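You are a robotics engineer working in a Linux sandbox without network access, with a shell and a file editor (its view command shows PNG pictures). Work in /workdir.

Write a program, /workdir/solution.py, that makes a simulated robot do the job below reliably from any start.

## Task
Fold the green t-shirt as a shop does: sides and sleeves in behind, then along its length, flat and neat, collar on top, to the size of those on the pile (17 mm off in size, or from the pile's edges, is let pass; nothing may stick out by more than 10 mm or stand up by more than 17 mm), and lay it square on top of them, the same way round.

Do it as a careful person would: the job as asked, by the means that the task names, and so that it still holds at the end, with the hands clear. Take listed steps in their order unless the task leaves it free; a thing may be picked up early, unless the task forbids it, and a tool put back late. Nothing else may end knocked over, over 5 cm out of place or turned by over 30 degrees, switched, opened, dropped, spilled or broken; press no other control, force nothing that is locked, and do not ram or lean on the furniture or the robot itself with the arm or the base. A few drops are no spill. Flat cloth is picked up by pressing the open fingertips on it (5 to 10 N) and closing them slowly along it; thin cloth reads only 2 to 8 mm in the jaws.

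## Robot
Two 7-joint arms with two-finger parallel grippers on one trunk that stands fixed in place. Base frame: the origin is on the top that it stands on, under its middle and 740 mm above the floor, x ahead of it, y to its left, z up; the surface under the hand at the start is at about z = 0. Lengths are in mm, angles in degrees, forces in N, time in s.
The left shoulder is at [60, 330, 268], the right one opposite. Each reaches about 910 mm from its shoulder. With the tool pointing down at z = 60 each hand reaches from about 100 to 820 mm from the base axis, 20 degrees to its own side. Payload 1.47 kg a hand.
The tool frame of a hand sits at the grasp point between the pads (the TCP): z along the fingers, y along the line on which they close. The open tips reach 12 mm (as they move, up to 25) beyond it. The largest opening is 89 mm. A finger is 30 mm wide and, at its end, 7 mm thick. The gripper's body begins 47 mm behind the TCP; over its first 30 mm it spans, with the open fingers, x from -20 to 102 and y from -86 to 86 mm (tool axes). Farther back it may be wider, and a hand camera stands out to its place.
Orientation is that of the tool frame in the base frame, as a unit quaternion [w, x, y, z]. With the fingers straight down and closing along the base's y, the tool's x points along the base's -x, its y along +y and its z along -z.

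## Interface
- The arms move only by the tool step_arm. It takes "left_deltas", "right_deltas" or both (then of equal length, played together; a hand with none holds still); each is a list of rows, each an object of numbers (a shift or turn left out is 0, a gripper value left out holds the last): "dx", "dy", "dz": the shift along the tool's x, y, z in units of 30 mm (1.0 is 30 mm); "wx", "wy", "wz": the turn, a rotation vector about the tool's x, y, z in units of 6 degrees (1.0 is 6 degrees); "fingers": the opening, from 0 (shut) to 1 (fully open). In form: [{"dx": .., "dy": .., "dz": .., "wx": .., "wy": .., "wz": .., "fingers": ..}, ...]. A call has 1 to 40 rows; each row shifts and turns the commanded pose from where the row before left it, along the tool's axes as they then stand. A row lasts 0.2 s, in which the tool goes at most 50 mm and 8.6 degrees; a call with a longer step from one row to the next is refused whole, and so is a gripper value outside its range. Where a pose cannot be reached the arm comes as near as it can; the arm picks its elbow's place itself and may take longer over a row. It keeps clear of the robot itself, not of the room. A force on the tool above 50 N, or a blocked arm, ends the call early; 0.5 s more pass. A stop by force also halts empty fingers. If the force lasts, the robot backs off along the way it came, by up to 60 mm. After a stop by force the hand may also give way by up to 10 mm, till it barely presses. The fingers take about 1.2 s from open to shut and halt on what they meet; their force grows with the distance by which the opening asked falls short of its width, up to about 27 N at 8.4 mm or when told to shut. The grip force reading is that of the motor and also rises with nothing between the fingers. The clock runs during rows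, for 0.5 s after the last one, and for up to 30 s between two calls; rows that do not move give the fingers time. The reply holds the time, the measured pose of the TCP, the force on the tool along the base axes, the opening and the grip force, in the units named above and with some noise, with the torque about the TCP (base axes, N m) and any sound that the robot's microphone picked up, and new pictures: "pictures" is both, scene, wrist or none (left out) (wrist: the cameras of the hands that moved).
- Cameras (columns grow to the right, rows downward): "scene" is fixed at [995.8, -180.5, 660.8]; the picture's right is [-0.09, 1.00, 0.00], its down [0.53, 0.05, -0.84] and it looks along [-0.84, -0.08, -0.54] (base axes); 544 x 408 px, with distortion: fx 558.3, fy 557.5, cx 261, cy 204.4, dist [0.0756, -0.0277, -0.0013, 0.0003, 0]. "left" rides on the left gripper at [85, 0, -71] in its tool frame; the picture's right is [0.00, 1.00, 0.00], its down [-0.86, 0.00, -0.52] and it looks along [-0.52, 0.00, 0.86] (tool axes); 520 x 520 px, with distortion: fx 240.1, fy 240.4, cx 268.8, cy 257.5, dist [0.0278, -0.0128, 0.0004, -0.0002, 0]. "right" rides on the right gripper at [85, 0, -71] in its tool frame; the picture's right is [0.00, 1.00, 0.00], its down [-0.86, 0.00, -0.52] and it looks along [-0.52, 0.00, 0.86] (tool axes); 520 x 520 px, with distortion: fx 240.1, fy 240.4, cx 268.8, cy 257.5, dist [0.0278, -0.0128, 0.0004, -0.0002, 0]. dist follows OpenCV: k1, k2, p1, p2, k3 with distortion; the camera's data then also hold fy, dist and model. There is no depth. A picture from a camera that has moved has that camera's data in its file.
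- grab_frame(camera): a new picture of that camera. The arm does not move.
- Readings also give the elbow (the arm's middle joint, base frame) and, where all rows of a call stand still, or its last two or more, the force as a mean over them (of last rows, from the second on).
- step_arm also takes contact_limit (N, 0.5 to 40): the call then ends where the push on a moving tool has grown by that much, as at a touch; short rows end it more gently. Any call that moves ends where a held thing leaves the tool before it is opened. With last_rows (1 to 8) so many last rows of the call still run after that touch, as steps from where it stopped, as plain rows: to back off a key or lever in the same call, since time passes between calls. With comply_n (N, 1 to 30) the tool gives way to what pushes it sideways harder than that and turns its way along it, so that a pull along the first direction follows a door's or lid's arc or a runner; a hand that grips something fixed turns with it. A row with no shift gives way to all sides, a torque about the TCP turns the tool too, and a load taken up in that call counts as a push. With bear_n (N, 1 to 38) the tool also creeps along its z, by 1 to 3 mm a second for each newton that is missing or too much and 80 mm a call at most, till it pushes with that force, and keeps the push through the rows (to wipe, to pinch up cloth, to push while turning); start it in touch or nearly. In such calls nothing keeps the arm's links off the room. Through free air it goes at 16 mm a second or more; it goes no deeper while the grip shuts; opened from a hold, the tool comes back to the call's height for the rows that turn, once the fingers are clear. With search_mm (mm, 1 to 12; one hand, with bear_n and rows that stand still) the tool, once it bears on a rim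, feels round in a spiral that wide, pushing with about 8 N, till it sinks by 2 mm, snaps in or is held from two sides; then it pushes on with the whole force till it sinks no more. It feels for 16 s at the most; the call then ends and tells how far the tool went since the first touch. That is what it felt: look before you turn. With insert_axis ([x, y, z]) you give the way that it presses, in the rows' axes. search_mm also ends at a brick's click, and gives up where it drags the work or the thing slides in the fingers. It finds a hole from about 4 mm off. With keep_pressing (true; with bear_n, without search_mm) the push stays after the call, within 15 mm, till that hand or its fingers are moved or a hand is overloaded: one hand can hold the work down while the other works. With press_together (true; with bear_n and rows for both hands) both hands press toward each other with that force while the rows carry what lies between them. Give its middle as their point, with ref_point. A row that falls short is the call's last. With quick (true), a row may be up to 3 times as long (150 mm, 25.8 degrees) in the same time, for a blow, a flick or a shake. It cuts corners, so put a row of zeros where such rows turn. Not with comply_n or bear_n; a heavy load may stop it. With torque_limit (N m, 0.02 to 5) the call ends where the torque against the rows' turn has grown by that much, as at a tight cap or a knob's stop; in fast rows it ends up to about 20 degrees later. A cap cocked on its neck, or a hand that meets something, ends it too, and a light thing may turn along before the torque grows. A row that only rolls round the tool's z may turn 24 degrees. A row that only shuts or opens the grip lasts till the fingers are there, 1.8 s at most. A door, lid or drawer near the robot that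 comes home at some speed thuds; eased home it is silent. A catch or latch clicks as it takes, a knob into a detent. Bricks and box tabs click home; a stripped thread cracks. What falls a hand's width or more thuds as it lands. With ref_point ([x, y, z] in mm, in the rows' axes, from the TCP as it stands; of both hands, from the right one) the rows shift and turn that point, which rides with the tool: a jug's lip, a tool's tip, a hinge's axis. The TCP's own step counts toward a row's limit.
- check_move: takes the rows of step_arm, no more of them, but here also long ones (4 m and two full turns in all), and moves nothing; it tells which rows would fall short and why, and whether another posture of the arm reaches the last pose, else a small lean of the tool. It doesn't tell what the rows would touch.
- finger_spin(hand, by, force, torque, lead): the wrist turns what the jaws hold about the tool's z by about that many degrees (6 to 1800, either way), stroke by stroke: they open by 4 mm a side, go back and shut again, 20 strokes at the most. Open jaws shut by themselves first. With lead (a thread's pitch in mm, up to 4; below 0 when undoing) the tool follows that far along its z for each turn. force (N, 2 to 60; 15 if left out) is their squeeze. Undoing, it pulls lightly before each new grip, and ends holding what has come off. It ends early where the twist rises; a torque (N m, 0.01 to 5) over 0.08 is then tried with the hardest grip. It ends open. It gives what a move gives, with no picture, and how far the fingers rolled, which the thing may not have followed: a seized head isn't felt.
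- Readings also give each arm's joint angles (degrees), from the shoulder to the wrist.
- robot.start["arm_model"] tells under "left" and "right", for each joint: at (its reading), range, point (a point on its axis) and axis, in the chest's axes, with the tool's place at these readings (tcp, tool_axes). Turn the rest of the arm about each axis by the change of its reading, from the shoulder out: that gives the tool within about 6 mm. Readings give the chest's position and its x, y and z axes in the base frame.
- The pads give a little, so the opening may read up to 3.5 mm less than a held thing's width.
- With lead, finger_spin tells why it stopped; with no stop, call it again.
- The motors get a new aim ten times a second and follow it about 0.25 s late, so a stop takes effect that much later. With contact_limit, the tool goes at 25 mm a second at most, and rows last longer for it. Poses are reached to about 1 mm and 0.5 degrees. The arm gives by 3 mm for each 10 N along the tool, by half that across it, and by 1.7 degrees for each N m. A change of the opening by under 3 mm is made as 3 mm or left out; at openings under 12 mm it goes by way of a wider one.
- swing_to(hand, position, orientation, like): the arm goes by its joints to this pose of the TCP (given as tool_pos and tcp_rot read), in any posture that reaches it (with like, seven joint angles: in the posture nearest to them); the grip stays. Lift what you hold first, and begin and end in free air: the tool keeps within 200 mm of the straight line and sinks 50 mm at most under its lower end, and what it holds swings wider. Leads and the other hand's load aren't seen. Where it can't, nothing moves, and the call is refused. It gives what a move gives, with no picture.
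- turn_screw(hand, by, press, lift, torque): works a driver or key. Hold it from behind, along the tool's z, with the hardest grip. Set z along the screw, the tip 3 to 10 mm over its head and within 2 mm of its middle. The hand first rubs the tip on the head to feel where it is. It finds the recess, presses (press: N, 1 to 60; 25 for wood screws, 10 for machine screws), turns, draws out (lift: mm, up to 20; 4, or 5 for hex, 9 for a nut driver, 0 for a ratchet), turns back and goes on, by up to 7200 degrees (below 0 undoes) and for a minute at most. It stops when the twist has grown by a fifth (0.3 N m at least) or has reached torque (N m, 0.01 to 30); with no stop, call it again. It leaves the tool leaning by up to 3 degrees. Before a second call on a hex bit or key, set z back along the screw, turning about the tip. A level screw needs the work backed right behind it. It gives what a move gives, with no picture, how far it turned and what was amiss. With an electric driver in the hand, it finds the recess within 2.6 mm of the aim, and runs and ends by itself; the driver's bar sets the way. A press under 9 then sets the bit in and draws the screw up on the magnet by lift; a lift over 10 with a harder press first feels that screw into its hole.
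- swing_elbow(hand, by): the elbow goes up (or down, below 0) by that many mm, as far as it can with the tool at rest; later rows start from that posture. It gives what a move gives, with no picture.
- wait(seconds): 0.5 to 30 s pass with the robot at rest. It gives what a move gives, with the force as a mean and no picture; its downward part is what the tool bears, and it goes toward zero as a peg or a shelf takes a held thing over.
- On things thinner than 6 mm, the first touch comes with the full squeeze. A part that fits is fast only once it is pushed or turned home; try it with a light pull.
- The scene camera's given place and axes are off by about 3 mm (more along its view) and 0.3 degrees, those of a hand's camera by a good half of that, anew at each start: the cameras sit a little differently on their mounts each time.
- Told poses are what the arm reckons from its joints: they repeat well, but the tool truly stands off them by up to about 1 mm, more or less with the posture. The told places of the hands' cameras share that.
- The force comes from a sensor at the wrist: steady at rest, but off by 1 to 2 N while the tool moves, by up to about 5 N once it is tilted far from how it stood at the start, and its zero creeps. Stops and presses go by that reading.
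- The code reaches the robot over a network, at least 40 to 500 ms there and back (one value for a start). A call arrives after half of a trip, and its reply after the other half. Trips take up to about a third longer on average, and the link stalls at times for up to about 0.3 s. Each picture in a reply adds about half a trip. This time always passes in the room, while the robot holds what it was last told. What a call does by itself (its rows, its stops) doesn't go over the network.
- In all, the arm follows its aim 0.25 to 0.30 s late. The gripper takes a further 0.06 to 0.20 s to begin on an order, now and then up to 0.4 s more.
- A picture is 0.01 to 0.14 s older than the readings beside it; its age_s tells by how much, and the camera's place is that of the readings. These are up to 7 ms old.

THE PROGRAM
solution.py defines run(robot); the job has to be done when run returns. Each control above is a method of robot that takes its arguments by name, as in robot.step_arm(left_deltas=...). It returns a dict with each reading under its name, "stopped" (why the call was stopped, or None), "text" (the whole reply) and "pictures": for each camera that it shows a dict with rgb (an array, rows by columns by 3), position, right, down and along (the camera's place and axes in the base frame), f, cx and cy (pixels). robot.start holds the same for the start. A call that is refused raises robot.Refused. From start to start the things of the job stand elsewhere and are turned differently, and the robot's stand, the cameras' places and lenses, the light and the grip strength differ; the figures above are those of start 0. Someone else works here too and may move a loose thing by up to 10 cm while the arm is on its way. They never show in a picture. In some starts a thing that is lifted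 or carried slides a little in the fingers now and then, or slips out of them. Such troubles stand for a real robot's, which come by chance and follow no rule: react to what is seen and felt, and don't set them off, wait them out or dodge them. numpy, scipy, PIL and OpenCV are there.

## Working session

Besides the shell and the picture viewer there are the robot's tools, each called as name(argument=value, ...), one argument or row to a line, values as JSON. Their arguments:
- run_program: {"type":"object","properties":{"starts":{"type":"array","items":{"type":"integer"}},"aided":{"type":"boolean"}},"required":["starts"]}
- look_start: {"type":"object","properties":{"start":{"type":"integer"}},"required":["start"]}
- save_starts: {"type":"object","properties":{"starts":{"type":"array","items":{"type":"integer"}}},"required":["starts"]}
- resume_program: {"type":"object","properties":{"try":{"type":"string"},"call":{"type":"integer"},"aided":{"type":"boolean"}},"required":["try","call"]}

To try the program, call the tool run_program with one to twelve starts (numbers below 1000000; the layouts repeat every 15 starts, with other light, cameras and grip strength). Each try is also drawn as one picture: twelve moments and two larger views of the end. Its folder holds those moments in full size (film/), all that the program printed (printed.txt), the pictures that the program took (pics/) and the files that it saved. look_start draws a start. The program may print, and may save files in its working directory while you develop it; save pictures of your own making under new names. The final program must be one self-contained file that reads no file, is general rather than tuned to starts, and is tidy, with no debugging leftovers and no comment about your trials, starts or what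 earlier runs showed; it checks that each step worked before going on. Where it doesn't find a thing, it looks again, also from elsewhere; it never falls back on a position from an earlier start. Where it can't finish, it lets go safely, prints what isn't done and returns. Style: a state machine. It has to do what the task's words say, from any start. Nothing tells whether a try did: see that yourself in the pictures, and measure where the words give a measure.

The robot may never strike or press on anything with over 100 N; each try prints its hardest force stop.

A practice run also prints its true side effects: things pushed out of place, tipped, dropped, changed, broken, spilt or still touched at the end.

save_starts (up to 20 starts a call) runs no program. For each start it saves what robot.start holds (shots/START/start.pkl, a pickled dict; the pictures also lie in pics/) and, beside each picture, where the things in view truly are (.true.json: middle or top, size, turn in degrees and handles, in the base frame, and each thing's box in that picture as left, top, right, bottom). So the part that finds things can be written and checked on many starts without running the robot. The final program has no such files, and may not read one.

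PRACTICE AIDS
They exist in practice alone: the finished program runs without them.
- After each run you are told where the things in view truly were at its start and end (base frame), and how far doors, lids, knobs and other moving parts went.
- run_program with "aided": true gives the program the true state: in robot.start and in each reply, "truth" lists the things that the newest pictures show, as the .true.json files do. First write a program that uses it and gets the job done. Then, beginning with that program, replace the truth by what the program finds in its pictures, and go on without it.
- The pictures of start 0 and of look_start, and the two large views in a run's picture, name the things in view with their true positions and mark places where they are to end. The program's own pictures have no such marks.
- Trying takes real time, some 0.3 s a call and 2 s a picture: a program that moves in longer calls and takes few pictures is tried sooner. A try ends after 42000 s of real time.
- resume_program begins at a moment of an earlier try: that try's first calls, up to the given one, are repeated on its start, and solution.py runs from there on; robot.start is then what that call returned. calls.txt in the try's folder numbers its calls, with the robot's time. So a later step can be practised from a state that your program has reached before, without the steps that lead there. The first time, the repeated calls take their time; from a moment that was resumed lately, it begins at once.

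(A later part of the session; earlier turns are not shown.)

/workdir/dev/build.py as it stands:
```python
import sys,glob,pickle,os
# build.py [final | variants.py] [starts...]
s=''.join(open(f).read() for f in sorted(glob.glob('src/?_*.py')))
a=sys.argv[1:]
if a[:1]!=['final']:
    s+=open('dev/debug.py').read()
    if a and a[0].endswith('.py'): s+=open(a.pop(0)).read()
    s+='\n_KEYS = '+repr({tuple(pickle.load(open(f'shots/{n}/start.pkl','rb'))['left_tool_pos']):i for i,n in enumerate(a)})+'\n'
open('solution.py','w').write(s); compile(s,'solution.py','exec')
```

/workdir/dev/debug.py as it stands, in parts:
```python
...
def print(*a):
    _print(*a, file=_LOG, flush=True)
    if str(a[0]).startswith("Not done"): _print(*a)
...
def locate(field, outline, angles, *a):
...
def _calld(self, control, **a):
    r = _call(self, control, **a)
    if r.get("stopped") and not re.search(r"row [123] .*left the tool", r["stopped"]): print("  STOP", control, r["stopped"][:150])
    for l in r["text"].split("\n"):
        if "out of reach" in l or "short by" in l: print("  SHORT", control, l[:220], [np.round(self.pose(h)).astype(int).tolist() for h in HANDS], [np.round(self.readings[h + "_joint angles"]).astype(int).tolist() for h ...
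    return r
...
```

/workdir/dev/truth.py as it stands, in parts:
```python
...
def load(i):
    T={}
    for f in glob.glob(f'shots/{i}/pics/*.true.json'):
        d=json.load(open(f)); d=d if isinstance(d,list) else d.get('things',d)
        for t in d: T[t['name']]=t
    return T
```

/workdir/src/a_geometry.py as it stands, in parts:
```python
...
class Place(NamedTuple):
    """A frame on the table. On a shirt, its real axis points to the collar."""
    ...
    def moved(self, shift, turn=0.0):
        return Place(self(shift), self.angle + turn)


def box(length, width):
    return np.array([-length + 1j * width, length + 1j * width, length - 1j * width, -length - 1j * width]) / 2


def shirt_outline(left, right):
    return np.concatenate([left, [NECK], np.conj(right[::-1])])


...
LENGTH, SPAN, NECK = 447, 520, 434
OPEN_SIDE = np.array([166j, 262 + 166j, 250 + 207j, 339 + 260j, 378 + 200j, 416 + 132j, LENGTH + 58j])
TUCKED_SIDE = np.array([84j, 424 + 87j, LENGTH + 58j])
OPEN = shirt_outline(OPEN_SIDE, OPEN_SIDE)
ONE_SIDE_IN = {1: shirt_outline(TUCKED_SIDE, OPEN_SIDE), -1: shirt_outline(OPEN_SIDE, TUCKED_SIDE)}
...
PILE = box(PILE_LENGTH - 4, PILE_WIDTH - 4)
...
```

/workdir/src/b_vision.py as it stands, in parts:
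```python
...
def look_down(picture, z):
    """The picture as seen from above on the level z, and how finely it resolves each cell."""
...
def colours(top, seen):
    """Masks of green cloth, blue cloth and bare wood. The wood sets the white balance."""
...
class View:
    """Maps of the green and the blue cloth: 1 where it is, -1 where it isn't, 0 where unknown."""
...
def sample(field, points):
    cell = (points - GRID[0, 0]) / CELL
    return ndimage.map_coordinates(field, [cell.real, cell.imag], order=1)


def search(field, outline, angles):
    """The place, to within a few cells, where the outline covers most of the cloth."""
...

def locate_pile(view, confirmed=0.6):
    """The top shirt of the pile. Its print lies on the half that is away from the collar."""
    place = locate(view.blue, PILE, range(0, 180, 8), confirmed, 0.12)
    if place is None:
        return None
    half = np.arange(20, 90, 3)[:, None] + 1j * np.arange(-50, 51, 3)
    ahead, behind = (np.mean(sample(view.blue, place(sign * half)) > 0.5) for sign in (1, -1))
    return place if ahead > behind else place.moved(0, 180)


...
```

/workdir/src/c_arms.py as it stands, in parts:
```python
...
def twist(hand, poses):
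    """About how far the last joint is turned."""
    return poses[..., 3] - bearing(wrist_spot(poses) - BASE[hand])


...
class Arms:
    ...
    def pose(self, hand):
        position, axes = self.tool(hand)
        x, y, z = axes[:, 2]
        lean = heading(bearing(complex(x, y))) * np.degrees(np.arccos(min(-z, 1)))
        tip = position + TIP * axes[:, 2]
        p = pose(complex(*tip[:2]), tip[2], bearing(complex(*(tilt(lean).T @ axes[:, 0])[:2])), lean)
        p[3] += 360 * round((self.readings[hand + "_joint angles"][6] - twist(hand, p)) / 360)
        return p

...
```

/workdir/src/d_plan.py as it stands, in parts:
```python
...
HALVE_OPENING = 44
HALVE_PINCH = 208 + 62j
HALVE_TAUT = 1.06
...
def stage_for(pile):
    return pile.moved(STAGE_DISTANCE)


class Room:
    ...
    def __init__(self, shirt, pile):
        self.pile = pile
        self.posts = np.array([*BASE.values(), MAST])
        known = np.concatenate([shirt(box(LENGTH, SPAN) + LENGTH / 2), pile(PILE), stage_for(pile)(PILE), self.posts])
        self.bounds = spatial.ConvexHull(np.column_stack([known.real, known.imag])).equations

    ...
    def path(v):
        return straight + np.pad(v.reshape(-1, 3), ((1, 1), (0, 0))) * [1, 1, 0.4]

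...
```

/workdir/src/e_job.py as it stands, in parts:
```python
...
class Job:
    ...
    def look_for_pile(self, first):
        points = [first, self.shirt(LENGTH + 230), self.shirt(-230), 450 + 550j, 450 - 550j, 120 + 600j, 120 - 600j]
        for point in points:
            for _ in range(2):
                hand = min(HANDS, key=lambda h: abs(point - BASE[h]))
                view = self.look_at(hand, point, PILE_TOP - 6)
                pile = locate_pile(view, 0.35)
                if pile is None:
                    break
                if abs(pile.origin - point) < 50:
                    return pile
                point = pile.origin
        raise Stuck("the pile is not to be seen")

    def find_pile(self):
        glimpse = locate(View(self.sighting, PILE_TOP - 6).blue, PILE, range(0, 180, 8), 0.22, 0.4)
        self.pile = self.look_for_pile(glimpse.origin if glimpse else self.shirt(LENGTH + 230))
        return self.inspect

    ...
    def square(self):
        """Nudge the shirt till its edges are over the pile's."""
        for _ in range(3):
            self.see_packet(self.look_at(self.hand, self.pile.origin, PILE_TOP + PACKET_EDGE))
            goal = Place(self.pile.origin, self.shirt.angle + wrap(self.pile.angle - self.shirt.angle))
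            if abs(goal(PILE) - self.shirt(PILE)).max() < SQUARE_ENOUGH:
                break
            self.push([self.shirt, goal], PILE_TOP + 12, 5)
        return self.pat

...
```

```bash
cd /workdir && cat runs/022_start4/log.txt runs/022_start10/log.txt | cut -c1-330; python3 - <<'E'
import pickle,numpy as np
for i in (0,1,4,10):
    s=pickle.load(open(f'shots/{i}/start.pkl','rb'))
    for h,b in (('left',60+330j),('right',60-330j)):
        p=s[h+'_tool_pos']; print(i,h,round(np.degrees(np.angle(complex(*p[:2])-b))),s[h+'_tcp_rot'],s[h+'_joint angles'])
E
```

```text
{}
  SHORT swing_elbow left hand out of reach, approached as far as the arm can: row 1 [[463, -15, 305, -180, 0, 0], [383, -534, 318, 180, 0, 0]] [[30, 11, 12, 88, -2, 82, -138], [-59, -20, 22, 117, 8, 82, 141]]
  SHORT swing_elbow right hand out of reach, approached as far as the arm can: row 1 [[463, -15, 305, -180, 0, 0], [383, -534, 318, 180, 0, 0]] [[30, 11, 12, 88, -2, 82, -138], [-59, -20, 22, 117, 8, 82, 141]]
[2|1] find_shirt
  FIT open ok (89,-7)@321.7 0.98/0.00 
[2|2] find_pile
  FIT pile ok (686,-432)@58.0 0.74/0.10 
  SHORT step_arm right hand out of reach, approached as far as the arm can: row 10 (row 10: joint 7 at its end (1 is at the shoulder); short by 14.0 mm and 7.0 degrees) [[463, -15, 305, -180, 0, 0], [507, -510, 312, 112, 9, 3]] [[30, 11, 12, 88, -2, 82, -138], [-152, -84, 46, 100, 85, 133, 175]]
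  SHORT swing_elbow right hand out of reach, approached as far as the arm can: row 1 [[463, -15, 305, -180, 0, 0], [507, -510, 312, 112, 9, 3]] [[30, 11, 12, 88, -2, 82, -138], [-152, -84, 46, 100, 85, 133, 176]]
  SHORT step_arm right hand out of reach, approached as far as the arm can: row 1 (row 1: joint 7 at its end (1 is at the shoulder); short by 16.0 mm and 8.0 degrees) [[463, -15, 305, -180, 0, 0], [507, -510, 312, 112, 9, 3]] [[30, 11, 12, 88, -2, 82, -138], [-152, -84, 46, 100, 85, 133, 176]]
  SHORT swing_elbow right hand out of reach, approached as far as the arm can: row 1 [[463, -15, 305, -180, 0, 0], [507, -510, 312, 112, 9, 3]] [[30, 11, 12, 88, -2, 82, -138], [-152, -84, 46, 100, 85, 133, 176]]
  SHORT step_arm right hand out of reach, approached as far as the arm can: row 1 (row 1: joint 7 at its end (1 is at the shoulder); short by 16.0 mm and 8.0 degrees) [[463, -15, 305, -180, 0, 0], [507, -510, 312, 112, 9, 3]] [[30, 11, 12, 88, -2, 82, -138], [-152, -84, 46, 100, 85, 133, 176]]
  SHORT swing_elbow right hand out of reach, approached as far as the arm can: row 1 [[463, -15, 305, -180, 0, 0], [507, -510, 312, 112, 9, 3]] [[30, 11, 12, 88, -2, 82, -138], [-152, -84, 46, 100, 85, 133, 176]]
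  SHORT step_arm right hand out of reach, approached as far as the arm can: row 1 (row 1: joint 7 at its end (1 is at the shoulder); short by 16.0 mm and 8.0 degrees) [[463, -15, 305, -180, 0, 0], [507, -510, 312, 112, 9, 3]] [[30, 11, 12, 88, -2, 82, -138], [-152, -84, 46, 100, 85, 133, 176]]
Not done: stopped at 'find_pile': a hand can't get to where it is needed
[11|10] withdraw
{}
  SHORT swing_elbow left hand out of reach, approached as far as the arm can: row 1 [[389, 509, 274, 180, 0, 0], [462, 28, 313, -180, 0, 0]] [[-33, -20, 4, 126, 1, 75, 150], [35, 12, 8, 84, -2, 84, -137]]
  SHORT swing_elbow right hand out of reach, approached as far as the arm can: row 1 [[389, 509, 274, 180, 0, 0], [462, 28, 313, -180, 0, 0]] [[-33, -20, 4, 126, 1, 75, 150], [35, 12, 8, 84, -2, 84, -137]]
[2|1] find_shirt
  FIT open ok (329,-133)@92.7 0.92/0.01 
[2|2] find_pile
  FIT pile ok (233,502)@26.2 0.55/0.32 
  SHORT swing_elbow left hand out of reach, approached as far as the arm can: row 1 [[226, 526, 292, 105, -6, 21], [462, 28, 313, -180, 0, 0]] [[-22, -54, -4, 148, -25, 83, 83], [35, 12, 8, 84, -2, 84, -137]]
  FIT pile NO (244,505)@26.5 0.62/0.24 
  SHORT swing_elbow left hand out of reach, approached as far as the arm can: row 1 [[316, 560, 290, 42, 16, 15], [462, 28, 313, -180, 0, 0]] [[-22, -49, -15, 148, -17, 59, 14], [35, 12, 8, 84, -2, 84, -137]]
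  FIT pile NO (243,506)@24.1 0.68/0.18 
  SHORT step_arm right hand out of reach, approached as far as the arm can: row 10 (row 10: joint 7 at its end (1 is at the shoulder); short by 5.0 mm and 2.0 degrees) [[316, 559, 290, 42, 17, 15], [452, -184, 308, -103, 10, -1]] [[-21, -49, -15, 148, -17, 59, 14], [-21, 100, 152, 113, -88, 150, -176]]
  SHORT swing_elbow right hand out of reach, approached as far as the arm can: row 1 [[316, 559, 290, 42, 17, 15], [452, -184, 308, -103, 10, -1]] [[-21, -49, -15, 148, -17, 59, 14], [-21, 100, 151, 113, -88, 150, -175]]
  SHORT step_arm right hand out of reach, approached as far as the arm can: row 1 (row 1: joint 7 at its end (1 is at the shoulder); short by 4.0 mm and 2.0 degrees) [[316, 559, 290, 42, 17, 15], [451, -185, 308, -103, 10, -1]] [[-21, -49, -15, 148, -17, 59, 14], [-18, 101, 154, 113, -91, 154, -175]]
  SHORT swing_elbow right hand out of reach, approached as far as the arm can: row 1 [[316, 559, 290, 42, 17, 15], [452, -185, 308, -103, 10, -1]] [[-21, -49, -15, 148, -17, 59, 14], [-19, 101, 153, 113, -90, 153, -175]]
  SHORT step_arm right hand out of reach, approached as far as the arm can: row 1 (row 1: joint 7 at its end (1 is at the shoulder); short by 3.0 mm and 2.0 degrees) [[316, 559, 290, 42, 17, 15], [451, -186, 307, -103, 9, -1]] [[-21, -49, -15, 148, -17, 59, 14], [-20, 100, 152, 113, -88, 152, -175]]
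  SHORT swing_elbow right hand out of reach, approached as far as the arm can: row 1 [[316, 559, 290, 42, 17, 15], [450, -186, 307, -103, 9, -1]] [[-21, -49, -15, 148, -17, 59, 14], [-20, 100, 152, 113, -88, 152, -175]]
  SHORT step_arm right hand out of reach, approached as far as the arm can: row 1 (row 1: joint 7 at its end (1 is at the shoulder); short by 4.0 mm and 2.0 degrees) [[316, 559, 290, 42, 17, 15], [451, -187, 306, -103, 9, -1]] [[-21, -49, -15, 148, -17, 59, 14], [-20, 100, 152, 113, -88, 152, -175]]
Not done: stopped at 'find_pile': a hand can't get to where it is needed
[21|18] withdraw
0 left -38 [0.0, 0.0, 1.0, 0.0] [23.4, 17.2, 18.2, 81.6, -5.4, 82.1, -138.3]
0 right -24 [0.0, -0.001, 1.0, -0.001] [-66.8, -22.1, 37.1, 127.7, 13.8, 70.7, 143.5]
1 left 18 [0.0, 0.0, 1.0, 0.0] [-34.3, -24.9, 13.6, 130.6, 5.9, 73.8, 156.5]
1 right 36 [0.0, 0.002, 1.0, 0.002] [18.6, 17.0, 21.0, 87.0, -6.0, 77.0, -139.6]
4 left -41 [0.0, -0.001, 1.0, 0.0] [30.2, 10.6, 11.8, 87.5, -2.2, 82.2, -137.8]
4 right -32 [0.0, 0.0, 1.0, 0.0] [-59.2, -20.4, 22.1, 116.9, 7.6, 82.2, 140.6]
10 left 28 [0.0, 0.0, 1.0, 0.0] [-32.8, -20.3, 3.6, 125.5, 1.3, 74.7, 150.3]
10 right 42 [-0.001, 0.0, 1.0, -0.001] [34.9, 12.4, 8.0, 83.8, -1.7, 84.0, -137.1]
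```

```bash
cd /workdir && cat > tmp/pile.py <<'E'
import sys,glob; sys.path.insert(0,'dev'); import vis0
exec(open('src/a_geometry.py').read()+open('src/b_vision.py').read())
row=[]
for f in sorted(glob.glob('runs/022_start10/pics/0*[1-9]_left.png'))+sorted(glob.glob('runs/022_start8/pics/0*[1-9]_left.png'))[:1]:
    p=vis0.load(f); p={k:(np.array(v) if isinstance(v,list) else v) for k,v in p.items()}
    pl=Place(241+507j,24) if '10/' in f else Place(220+115j,-29)
    top,fi=look_down(p,36); g,b,w=colours(top,fi>0)
    L=np.arange(140,-140,-.7)[:,None]+1j*np.arange(130,-130,-.7)
    im=np.dstack([sample(top[...,c],pl(L)) for c in (2,1,0)]).astype(np.uint8)
    cv2.polylines(im,[np.int32(np.column_stack([130-PILE.imag,140-PILE.real])/.7)],True,(0,255,255))
    m=cv2.cvtColor((sample(1.0*b-w,pl(L))*120+128).astype(np.uint8),cv2.COLOR_GRAY2BGR)
    cv2.polylines(m,[np.int32(np.column_stack([130-PILE.imag,140-PILE.real])/.7)],True,(0,0,255))
    row.append(np.vstack([im,m]))
cv2.imwrite('tmp/a.png',np.hstack(row))
E
python3 tmp/pile.py
```

```text
(no output)
```

View /workdir/tmp/a.png

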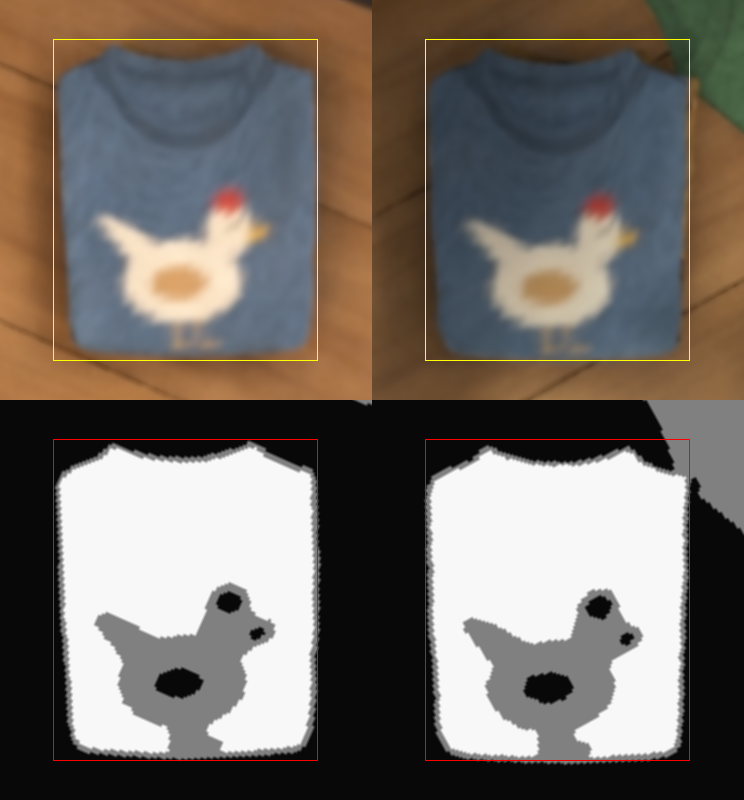

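```bash
cd /workdir && python3 - <<'E'
import re
def sub(f,a,b):
    s=open(f).read(); assert a in s,(f,a); open(f,'w').write(s.replace(a,b))
sub('src/a_geometry.py','''def shirt_outline(left, right):
    return np.concatenate([left, [NECK], np.conj(right[::-1])])''','''def shirt_outline(left, neck, right):
    return np.concatenate([left, [neck], np.conj(right[::-1])])''')
s=open('src/a_geometry.py').read()
s=s[:s.index('OPEN = shirt_outline')]+'''OPEN = shirt_outline(OPEN_SIDE, NECK, OPEN_SIDE)
ONE_SIDE_IN = {1: shirt_outline(TUCKED_SIDE, NECK, OPEN_SIDE), -1: shirt_outline(OPEN_SIDE, NECK, TUCKED_SIDE)}
STRIP = shirt_outline(TUCKED_SIDE, NECK, TUCKED_SIDE)
PACKET_SIDE = np.array([-113 + 86j, 92 + 91j, 113 + 56j])
PACKET = shirt_outline(PACKET_SIDE, 101, PACKET_SIDE)
PACKET_EDGE = 13    # height of a folded shirt's outline above what it lies on
PILE_SIDE = np.array([-108 + 81j, 87 + 90j, 108 + 50j])
PILE = shirt_outline(PILE_SIDE, 98, PILE_SIDE)
PILE_LENGTH, PILE_WIDTH, PILE_TOP = 229, 189, 42
FOOTPRINT = box(PILE_LENGTH, PILE_WIDTH)

'''
open('src/a_geometry.py','w').write(s)
sub('src/b_vision.py','''def locate_pile(view, confirmed=0.6):
    """The top shirt of the pile. Its print lies on the half that is away from the collar."""
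    place = locate(view.blue, PILE, range(0, 180, 8), confirmed, 0.12)
    if place is None:
        return None
    half = np.arange(20, 90, 3)[:, None] + 1j * np.arange(-50, 51, 3)
    ahead, behind = (np.mean(sample(view.blue, place(sign * half)) > 0.5) for sign in (1, -1))
    return place if ahead > behind else place.moved(0, 180)
''','''def locate_pile(view, confirmed, contradicted):
    """The top shirt of the pile. Its print lies on the half that is away from the collar."""
    rough = search(view.blue, PILE, range(0, 360, 8))
    half = np.arange(20, 80, 3)[:, None] + 1j * np.arange(-50, 51, 3)
    angle = max(rough.angle + np.arange(0, 360, 90), key=lambda angle: np.sum(
        sample(view.blue, Place(rough.origin, angle)(half)) - sample(view.blue, Place(rough.origin, angle)(-half))))
    return locate(view.blue, PILE, [angle], confirmed, contradicted)
''')
sub('src/d_plan.py','pile(PILE), stage_for(pile)(PILE)','pile(FOOTPRINT), stage_for(pile)(FOOTPRINT)')
sub('src/d_plan.py','208 + 62j','211 + 62j')
sub('src/e_job.py','locate_pile(view, 0.35)','locate_pile(view, 0.4, 0.15)')
sub('src/e_job.py','''locate(View(self.sighting, PILE_TOP - 6).blue, PILE, range(0, 180, 8), 0.22, 0.4)''','''locate(View(self.sighting, PILE_TOP - 6).blue, PILE, range(0, 360, 12), 0.22, 0.4)''')
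sub('src/e_job.py','abs(goal(PILE) - self.shirt(PILE))','abs(goal(FOOTPRINT) - self.shirt(FOOTPRINT))')
sub('src/c_arms.py','''        p[3] += 360 * round((self.readings[hand + "_joint angles"][6] - twist(hand, p)) / 360)''','''        last_joint = self.readings[hand + "_joint angles"][6] * (1 if hand == "left" else -1)
        p[3] += 360 * round((last_joint - twist(hand, p)) / 360)''')
sub('dev/debug.py','if "out of reach" in l or "short by" in l:','if control != "swing_elbow" and ("out of reach" in l or "short by" in l):')
E
python3 dev/build.py
```

```text
(no output)
```

run_program(
  starts=[4,8,10],
  aided=true,
)

```text
start 4: the program crashed; ended at 72 s after 43 calls; force stops 0; side effects: none; picture: runs/023_start4/film.png
truly, at the start (base frame, mm): green t-shirt middle [271.0, -152.0, 2.0], its own corners (two of the hem, then the upper outer ends) [[193.0, 122.0, 2.0], [-14.0, -138.0, 2.0], [203.0, -421.0, 3.0], [517.0, -26.0, 3.0]], the middle of its top edge [429.0, -279.0, 2.0], 100% lying open; folded blue t-shirt middle [689.0, -433.0, 31.0], turned 150.0 degrees
truly, at the end (base frame, mm): green t-shirt middle [390.0, -94.0, 6.0], its own corners (two of the hem, then the upper outer ends) [[242.0, 88.0, 2.0], [212.0, 48.0, 3.0], [522.0, -116.0, 7.0], [428.0, -212.0, 1.0]], the middle of its top edge [536.0, -230.0, 2.0], 50% lying open
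Not done: stopped at 'halve': stopped in row 12 (right hand): the arm was blocked (upper arm on something outside); the commanded pose is now the measured one
Traceback (most recent call last):
  File "solution.py", line 891, in run
    _run(robot)
    ~~~~^^^^^^^
  File "solution.py", line 788, in run
    job.withdraw()
    ~~~~~~~~~~~~^^
  File "solution.py", line 880, in g
    return f(self)
  File "solution.py", line 768, in withdraw
    self.arms.rise(low, 70)
    ~~~~~~~~~~~~~~^^^^^^^^^
  File "solution.py", line 389, in rise
    self.go({hand: raised(self.pose(hand), by) for hand in hands}, **options)
    ~~~~~~~^^^^^^^^^^^^^^^^^^^^^^^^^^^^^^^^^^^^^^^^^^^^^^^^^^^^^^^^^^^^^^^^^^
  File "solution.py", line 363, in go
    raise Stuck(reply["stopped"] or "a hand can't get to where it is needed")
<run_path>.Stuck: stopped in row 2 (right hand): the arm was blocked (upper arm on something outside); the commanded pose is now the measured one

start 8: the program ran to its end; ended at 108 s after 78 calls; force stops 0; side effects: none; picture: runs/023_start8/film.png
truly, at the start (base frame, mm): green t-shirt middle [315.0, -214.0, 2.0], its own corners (two of the hem, then the upper outer ends) [[152.0, -449.0, 2.0], [485.0, -444.0, 3.0], [565.0, -96.0, 2.0], [61.0, -104.0, 3.0]], the middle of its top edge [312.0, -12.0, 2.0], 100% lying open; folded blue t-shirt middle [220.0, 115.0, 32.0], turned -119.0 degrees; folded yellow t-shirt middle [223.0, 108.0, 11.0], turned -122.0 degrees
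truly, at the end (base frame, mm): green t-shirt middle [434.0, -187.0, 4.0], its own corners (two of the hem, then the upper outer ends) [[299.0, -414.0, 3.0], [457.0, -411.0, 2.0], [399.0, -68.0, 1.0], [225.0, -67.0, 2.0]], the middle of its top edge [474.0, 10.0, 2.0], 75% lying open; folded blue t-shirt middle [220.0, 115.0, 31.0], turned -119.0 degrees; folded yellow t-shirt middle [223.0, 108.0, 10.0], turned -122.0 degrees
Not done: stopped at 'inspect': it has been tried too often

start 10: the program ran to its end; ended at 235 s after 148 calls; force stops 0; side effects: none; picture: runs/023_start10/film.png
truly, at the start (base frame, mm): green t-shirt middle [315.0, 102.0, 2.0], its own corners (two of the hem, then the upper outer ends) [[159.0, -137.0, 2.0], [492.0, -121.0, 2.0], [561.0, 228.0, 3.0], [57.0, 205.0, 3.0]], the middle of its top edge [305.0, 305.0, 2.0], 100% lying open; folded blue t-shirt middle [241.0, 507.0, 31.0], turned -66.0 degrees; folded yellow t-shirt middle [254.0, 503.0, 10.0], turned -69.0 degrees
truly, at the end (base frame, mm): green t-shirt middle [472.0, 605.0, 14.0], its own corners (two of the hem, then the upper outer ends) [[459.0, 630.0, 1.0], [478.0, 606.0, 2.0], [498.0, 672.0, 9.0], [538.0, 577.0, 9.0]], the middle of its top edge [578.0, 664.0, 2.0], 28% lying open; folded blue t-shirt middle [241.0, 507.0, 31.0], turned -66.0 degrees; folded yellow t-shirt middle [254.0, 503.0, 10.0], turned -69.0 degrees
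Not done: stopped at 'stage': it has been tried too often
```

```bash
cd /workdir && cat > tmp/seq.py <<'E'
import sys,glob,cv2,numpy as np
rows=[]
for d in sys.argv[1:]:
    fs=[f for f in sorted(glob.glob(f'runs/{d}/seq_*.png')) if 'pile' not in f and 'open' not in f][:6]
    r=[]
    for f in fs:
        im=cv2.resize(cv2.imread(f),(240,256)); cv2.putText(im,d[9:]+' '+f.split('seq_')[1][:-4],(3,12),0,.45,(255,255,255)); r.append(im)
    r+= [np.zeros((256,240,3),np.uint8)]*(6-len(r)); rows.append(np.hstack(r))
cv2.imwrite('tmp/a.png',np.vstack(rows))
E
python3 tmp/seq.py 023_start4 023_start8 023_start10; for s in 4 8 10; do echo == $s; head -34 runs/023_start$s/log.txt | grep -v '^ *File\|^    \|^Trace' | cut -c1-200; done
```

```text
== 4
{}
[2|1] find_shirt
  FIT open ok (89,-7)@321.7 0.98/0.00 
[2|2] find_pile
  FIT pile ok (683,-431)@239.0 0.86/0.00 
  FIT pile ok (689,-432)@240.4 0.93/0.00 
[8|8] inspect
  FIT open ok (90,-6)@321.4 0.99/0.00 
[15|14] tuck_first_side
  still 0.59/0.04
  pinch [(2.7, 3.6, 30, 34), (2.7, 4.4, 71, -59)]
[36|282] inspect
  FIT half ok (222,66)@318.5 0.99/0.01 -130/80 -130/82 -130/82 -130/80 -130/79  own (5,10)(3,-165)(347,-252)(340,-71) neck (434,0) top 19
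[40|287] tuck_second_side
  still 0.81/0.00
  pinch [(2.8, 4.0, 33, 28), (2.8, 4.8, 62, -52)]
[61|454] inspect
  FIT strip ok (217,63)@317.8 1.00/0.00 -85/92 -86/89 -88/87 -86/83 -84/88  own (2,35)(6,-14)(346,73)(341,-62) neck (433,-2) top 21
[65|459] halve
  STOP step_arm stopped in row 12 (right hand): the arm was blocked (upper arm on something outside); the commanded pose is now the measured one
Not done: stopped at 'halve': stopped in row 12 (right hand): the arm was blocked (upper arm on something outside); the commanded pose is now the measured one
[69|461] withdraw
  STOP step_arm stopped in row 2 (right hand): the arm was blocked (upper arm on something outside); the commanded pose is now the measured one
CRASH Traceback (most recent call last):
== 8
{}
[2|1] find_shirt
  FIT open ok (319,-446)@91.2 0.94/0.01 
[2|2] find_pile
  FIT pile ok (218,113)@332.2 0.92/0.00 
  FIT pile ok (220,116)@331.6 0.89/0.00 
[10|9] inspect
  FIT open ok (319,-448)@91.1 0.99/0.00 
[16|14] tuck_first_side
  still 0.53/0.02
  pinch [(3.1, 4.0, 73, -73), (2.5, 4.0, -49, -40)]
[42|221] inspect
  FIT half ok (467,-421)@89.2 0.90/0.07 -67/130 -72/130 -77/130 -80/130 -84/130  own (5,168)(10,11)(352,73)(351,247) neck (431,-1) top 20
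[46|226] tuck_second_side
  MOVED 0.73/0.11
[49|230] inspect
  FIT half ok (468,-421)@89.3 0.89/0.10 -65/130 -71/130 -77/130 -79/130 -82/130  own (5,169)(9,11)(352,73)(351,247) neck (431,-1) top 20
[55|235] tuck_second_side
  MOVED 0.73/0.11
[58|238] inspect
  FIT half ok (468,-421)@89.3 0.89/0.10 -64/130 -71/130 -78/130 -81/130 -82/130  own (5,169)(10,11)(352,73)(351,247) neck (431,-1) top 20
[64|243] tuck_second_side
  MOVED 0.75/0.10
[68|247] inspect
  FIT half ok (468,-421)@89.3 0.89/0.10 -65/130 -71/130 -78/130 -79/130 -82/130  own (5,169)(10,11)(352,73)(351,247) neck (431,-1) top 20
[73|252] tuck_second_side
  MOVED 0.72/0.11
[76|256] inspect
  FIT half ok (468,-421)@89.3 0.89/0.10 -65/130 -72/130 -77/130 -79/130 -82/130  own (5,169)(10,11)(352,73)(351,247) neck (431,-1) top 20
[82|261] tuck_second_side
  MOVED 0.71/0.10
[85|265] inspect
  FIT half ok (468,-421)@89.3 0.89/0.09 -65/130 -71/130 -78/130 -79/130 -82/130  own (5,169)(10,11)(352,73)(351,247) neck (431,-1) top 20
[91|270] tuck_second_side
== 10
{}
[2|1] find_shirt
  FIT open ok (329,-133)@92.7 0.92/0.01 
[2|2] find_pile
  FIT pile ok (243,505)@26.7 0.80/0.03 
  FIT pile ok (238,506)@24.9 0.94/0.00 
[11|10] inspect
  FIT open ok (325,-130)@92.8 0.98/0.01 
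[16|14] tuck_first_side
  still 0.47/0.00
  pinch [(2.6, 4.7, -57, 59), (2.8, 4.0, -77, -77)]
[38|178] inspect
  FIT half ok (431,-145)@95.8 0.99/0.01 -77/130 -80/130 -83/130 -85/130 -81/130  own (2,159)(8,-1)(348,72)(346,248) neck (433,4) top 19
[42|182] tuck_second_side
  still 0.55/0.01
  pinch [(2.5, 3.6, -59, 61), (2.8, 4.3, -67, -64)]
[64|362] inspect
  FIT strip ok (421,-145)@96.3 1.00/0.00 -83/86 -83/83 -84/84 -86/83 -83/86  own (4,16)(4,-16)(346,70)(341,-58) neck (433,3) top 21
[67|367] halve
  still 0.72/0.00
  pinch [(8.6, 6.5, 30, 34), (7.8, 7.2, 100, -56)]
[102|617] stage
  FIT pile ok (239,506)@25.0 0.95/0.00 
  FIT packet ok (405,40)@96.1 0.99/0.01 
  PACK folded 227x194 [171, 182, 192, 190, 187]   own (-16,28)(-7,-8)(34,47)(30,-60) neck (103,4) top 39
  FIT packet ok (484,609)@26.7 0.99/0.01 
  PACK staged 234x186 [173, 177, 183, 184, 186] off (-1,-10)@1.7  own (-14,30)(-8,0)(40,50)(33,-53) neck (108,7) top 38
[131|757] lay
  MOVED 0.50/0.08
[136|761] stage
  FIT pile ok (239,505)@25.0 0.95/0.00 
  FIT packet ok (484,609)@26.5 0.99/0.01 
  PACK staged 234x187 [173, 178, 184, 185, 185] off (-1,-10)@1.5  own (-14,30)(-8,0)(40,51)(33,-52) neck (108,8) top 38
[145|768] lay
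```

View /workdir/tmp/a.png

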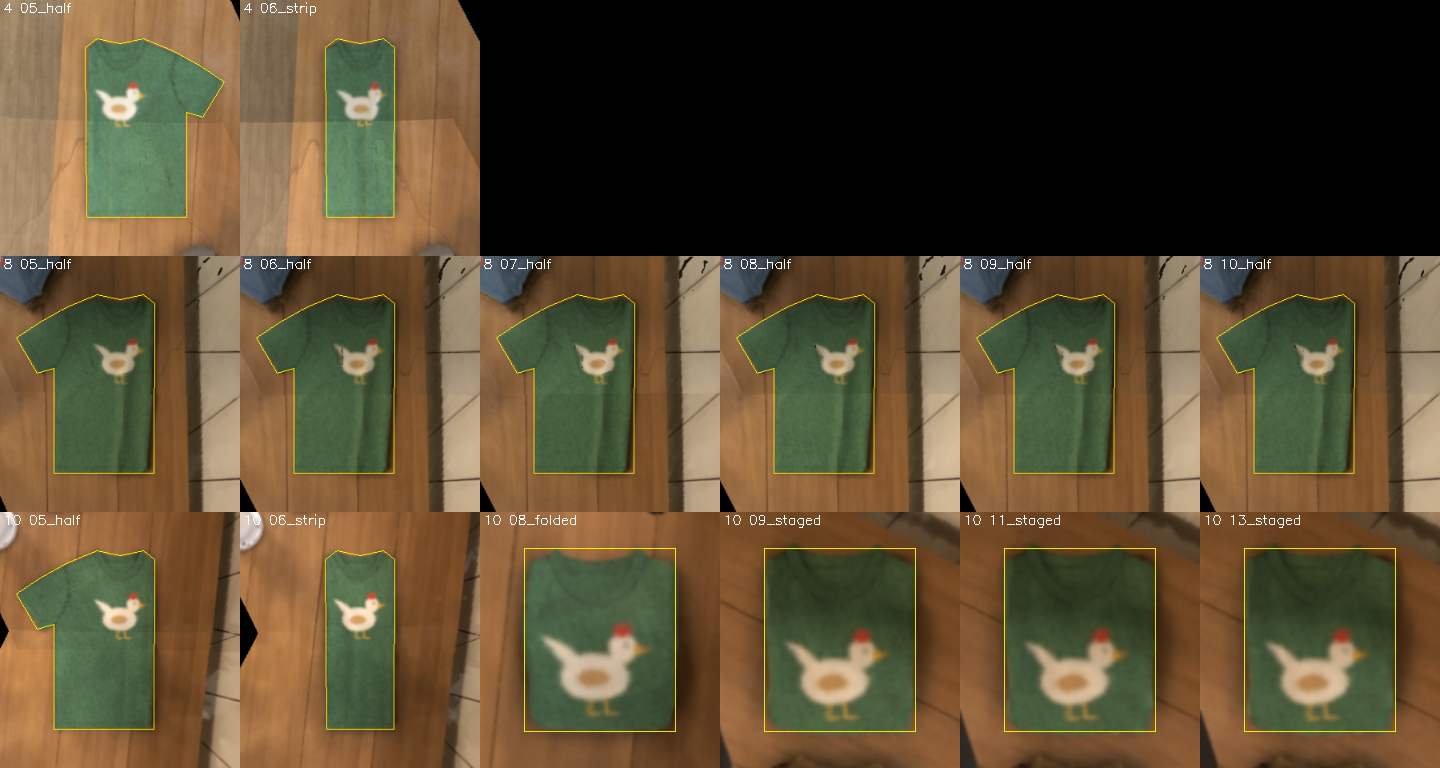

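```bash
cd /workdir; wc -l src/*.py dev/*.py; cat src/a_geometry.py src/b_vision.py
```

```text
    84 src/a_geometry.py
   123 src/b_vision.py
   202 src/c_arms.py
   158 src/d_plan.py
   221 src/e_job.py
     9 dev/build.py
   106 dev/debug.py
    22 dev/dry.py
    28 dev/e1.py
   105 dev/e10.py
    55 dev/e2.py
   112 dev/e3.py
    25 dev/e4.py
   109 dev/e5.py
    99 dev/e6.py
    96 dev/e7.py
   107 dev/e8.py
   102 dev/e9.py
    23 dev/kin0.py
    89 dev/lib0.py
   122 dev/lib1.py
    74 dev/lib2.py
     5 dev/mk.py
     7 dev/truth.py
    17 dev/vis0.py
  2100 total
"""Fold the green t-shirt as a shop does and lay it square on the pile.

The shirt stays face up. Each side is pinched on its fold line, lifted till it hangs and laid down
so that it trails in behind; the lower half goes under in the same way. The folded shirt is slid in
line with the pile, drawn onto it by its fold, squared up and patted flat.

Lengths are in mm, angles in degrees. A point on the table is a complex number, x + iy.
"""
import re
from collections import Counter
from typing import NamedTuple

import cv2
import numpy as np
from scipy import ndimage, optimize, spatial
from scipy.spatial.transform import Rotation

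# ---------------------------------------------------------------- geometry


def heading(angle):
    return np.exp(1j * np.radians(angle))


def bearing(vector):
    return np.degrees(np.angle(vector))


def wrap(angle):
    return (angle + 180) % 360 - 180


def excess(value):
    return np.maximum(value, 0)


class Place(NamedTuple):
    """A frame on the table. On a shirt, its real axis points to the collar."""
    origin: complex
    angle: float

    def __call__(self, local):
        return self.origin + local * heading(self.angle)

    def local(self, point):
        return (point - self.origin) / heading(self.angle)

    def moved(self, shift, turn=0.0):
        return Place(self(shift), self.angle + turn)


def box(length, width):
    return np.array([-length + 1j * width, length + 1j * width, length - 1j * width, -length - 1j * width]) / 2


def shirt_outline(left, neck, right):
    return np.concatenate([left, [neck], np.conj(right[::-1])])


def rim(outline, spacing):
    """Evenly spaced points along a clockwise outline, and the outward direction at each."""
    points, normals = [], []
    for a, b in zip(outline, np.roll(outline, -1)):
        count = max(1, round(abs(b - a) / spacing))
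        points.append(a + (b - a) * (np.arange(count) + 0.5) / count)
        normals.append(np.full(count, 1j * (b - a) / abs(b - a)))
    return np.concatenate(points), np.concatenate(normals)


# The open shirt has its origin in the middle of the hem, a folded one in its centre.
LENGTH, SPAN, NECK = 447, 520, 434
OPEN_SIDE = np.array([166j, 262 + 166j, 250 + 207j, 339 + 260j, 378 + 200j, 416 + 132j, LENGTH + 58j])
TUCKED_SIDE = np.array([84j, 424 + 87j, LENGTH + 58j])
OPEN = shirt_outline(OPEN_SIDE, NECK, OPEN_SIDE)
ONE_SIDE_IN = {1: shirt_outline(TUCKED_SIDE, NECK, OPEN_SIDE), -1: shirt_outline(OPEN_SIDE, NECK, TUCKED_SIDE)}
STRIP = shirt_outline(TUCKED_SIDE, NECK, TUCKED_SIDE)
PACKET_SIDE = np.array([-113 + 86j, 92 + 91j, 113 + 56j])
PACKET = shirt_outline(PACKET_SIDE, 101, PACKET_SIDE)
PACKET_EDGE = 13    # height of a folded shirt's outline above what it lies on
PILE_SIDE = np.array([-108 + 81j, 87 + 90j, 108 + 50j])
PILE = shirt_outline(PILE_SIDE, 98, PILE_SIDE)
PILE_LENGTH, PILE_WIDTH, PILE_TOP = 229, 189, 42
FOOTPRINT = box(PILE_LENGTH, PILE_WIDTH)

# ---------------------------------------------------------------- seeing

CELL = 2.0
GRID = np.arange(-240, 960, CELL)[:, None] + 1j * np.arange(-960, 960, CELL)


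def look_down(picture, z):
    """The picture as seen from above on the level z, and how finely it resolves each cell."""
    rays = np.stack([GRID.real, GRID.imag, np.full(GRID.shape, z)], -1) - picture["position"]
    depth = np.maximum(rays @ picture["along"], 1e-6)
    x, y = rays @ picture["right"] / depth, rays @ picture["down"] / depth
    k1, k2, p1, p2, k3 = picture.get("dist", np.zeros(5))
    r2 = np.minimum(x * x + y * y, 3)
    radial = 1 + k1 * r2 + k2 * r2 ** 2 + k3 * r2 ** 3
    column = picture["cx"] + picture["f"] * (x * radial + 2 * p1 * x * y + p2 * (r2 + 2 * x * x))
    row = picture["cy"] + picture.get("fy", picture["f"]) * (y * radial + p1 * (r2 + 2 * y * y) + 2 * p2 * x * y)
    rows, columns = picture["rgb"].shape[:2]
    seen = (r2 < 3) & (column > 1) & (column < columns - 2) & (row > 1) & (row < rows - 2)
    smooth = cv2.GaussianBlur(picture["rgb"].astype("f"), (0, 0), 0.8)
    top = cv2.remap(smooth, np.where(seen, column, 0).astype("f"), np.where(seen, row, 0).astype("f"), cv2.INTER_LINEAR)
    return top, seen * (rays[..., 2] ** 2 / (rays ** 2).sum(-1) ** 1.5) ** 2


def colours(top, seen):
    """Masks of green cloth, blue cloth and bare wood. The wood sets the white balance."""
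    red, green, blue = np.moveaxis(np.log(top + 4), -1, 0)
    wooden = seen & (red - blue > 0.55)
    warmth, light = (np.median((red - blue)[wooden]), np.median(green[wooden])) if wooden.sum() > 200 else (0.85, 4.4)
    cold = warmth - (red - blue)
    is_green = seen & (2 * green - red - blue > 0.36) & (cold > 0.4)
    is_blue = seen & ~is_green & (cold > 0.93) & (green > light - 0.9)
    return is_green, is_blue, seen & (cold < 0.35)


class View:
    """Maps of the green and the blue cloth: 1 where it is, -1 where it isn't, 0 where unknown."""

    def __init__(self, pictures, z):
        green = blue = weight = 0
        for picture in pictures:
            top, fineness = look_down(picture, z)
            is_green, is_blue, is_wood = colours(top, fineness > 0)
            green = green + fineness * (1.0 * is_green - is_wood - is_blue)
            blue = blue + fineness * (1.0 * is_blue - is_wood)
            weight = weight + fineness * (is_green | is_blue | is_wood)
        self.green, self.blue = ((field / (weight + 1e-12)).astype("f") for field in (green, blue))


def sample(field, points):
    cell = (points - GRID[0, 0]) / CELL
    return ndimage.map_coordinates(field, [cell.real, cell.imag], order=1)


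def search(field, outline, angles):
    """The place, to within a few cells, where the outline covers most of the cloth."""
    shrink = 4
    coarse = cv2.resize(field, None, fx=1 / shrink, fy=1 / shrink, interpolation=cv2.INTER_AREA)
    half = int(abs(outline).max() / CELL / shrink) + 1
    found = []
    for angle in angles:
        corners = outline * heading(angle) / CELL / shrink + half * (1 + 1j)
        stencil = np.zeros((2 * half + 1, 2 * half + 1), "f")
        cv2.fillPoly(stencil, [np.int32(np.round(np.column_stack([corners.imag, corners.real])))], 1)
        score = cv2.filter2D(coarse, -1, stencil, borderType=cv2.BORDER_CONSTANT)
        i, j = np.unravel_index(score.argmax(), score.shape)
        found.append((score[i, j], Place(GRID[shrink * i + 2, shrink * j + 2], angle)))
    return max(found, key=lambda entry: entry[0])[1]


def refine(field, outline, place, stiffness=0.0):
    """Fit the outline to the cloth's edges. Stiffness holds it back where few of them are seen."""
    field = cv2.GaussianBlur(field, (0, 0), 1.2)
    points, normals = rim(outline, 5)
    middle = points.mean()
    probes = np.array([[2], [5], [9], [15]]) * normals

    def shifted(v):
        return place.moved(v[0] + 1j * v[1] + middle * (1 - heading(v[2])), v[2])

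    def misfit(v):
        trial = shifted(v)
        contrast = sample(field, trial(points - probes)) - sample(field, trial(points + probes))
        return stiffness * np.linalg.norm(v * [1, 1, 2]) - contrast.mean()

    simplex = np.vstack([np.zeros(3), np.diag([8, 8, 3])])
    return shifted(optimize.minimize(misfit, np.zeros(3), method="Nelder-Mead",
                                     options=dict(initial_simplex=simplex, xatol=0.05, fatol=1e-4)).x)


def agreement(field, outline, place, margin=12):
    """The shares of the outline that the map confirms and that it contradicts."""
    points, normals = rim(outline, 5)
    inner, outer = sample(field, place(points - margin * normals)), sample(field, place(points + margin * normals))
    return np.mean((inner > 0.5) & (outer < -0.5)), np.mean((inner < -0.5) | (outer > 0.5))


def locate(field, outline, angles, confirmed=0.6, contradicted=0.06):
    """Where cloth with this outline lies, or None."""
    place = refine(field, outline, search(field, outline, angles))
    good, bad = agreement(field, outline, place)
    return place if good >= confirmed and bad <= contradicted else None


def locate_pile(view, confirmed, contradicted):
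    """The top shirt of the pile. Its print lies on the half that is away from the collar."""
    rough = search(view.blue, PILE, range(0, 360, 8))
    half = np.arange(20, 80, 3)[:, None] + 1j * np.arange(-50, 51, 3)
    angle = max(rough.angle + np.arange(0, 360, 90), key=lambda angle: np.sum(
        sample(view.blue, Place(rough.origin, angle)(half)) - sample(view.blue, Place(rough.origin, angle)(-half))))
    return locate(view.blue, PILE, [angle], confirmed, contradicted)


def measure(field, place):
    """Centre, length and width of the folded shirt that lies about at this place."""
    local = np.arange(-200, 201)[:, None] + 1j * np.arange(-170, 171)
    labels, _ = ndimage.label(ndimage.binary_opening(sample(field, place(local)) > 0, iterations=2))
    if not labels.any():
        return place, 0, 0
    points = local[labels == np.bincount(labels[labels > 0]).argmax()]
    low, high = (complex(pick(points.real), pick(points.imag)) for pick in (np.min, np.max))
    return place.moved((low + high) / 2), (high - low).real, (high - low).imag
```

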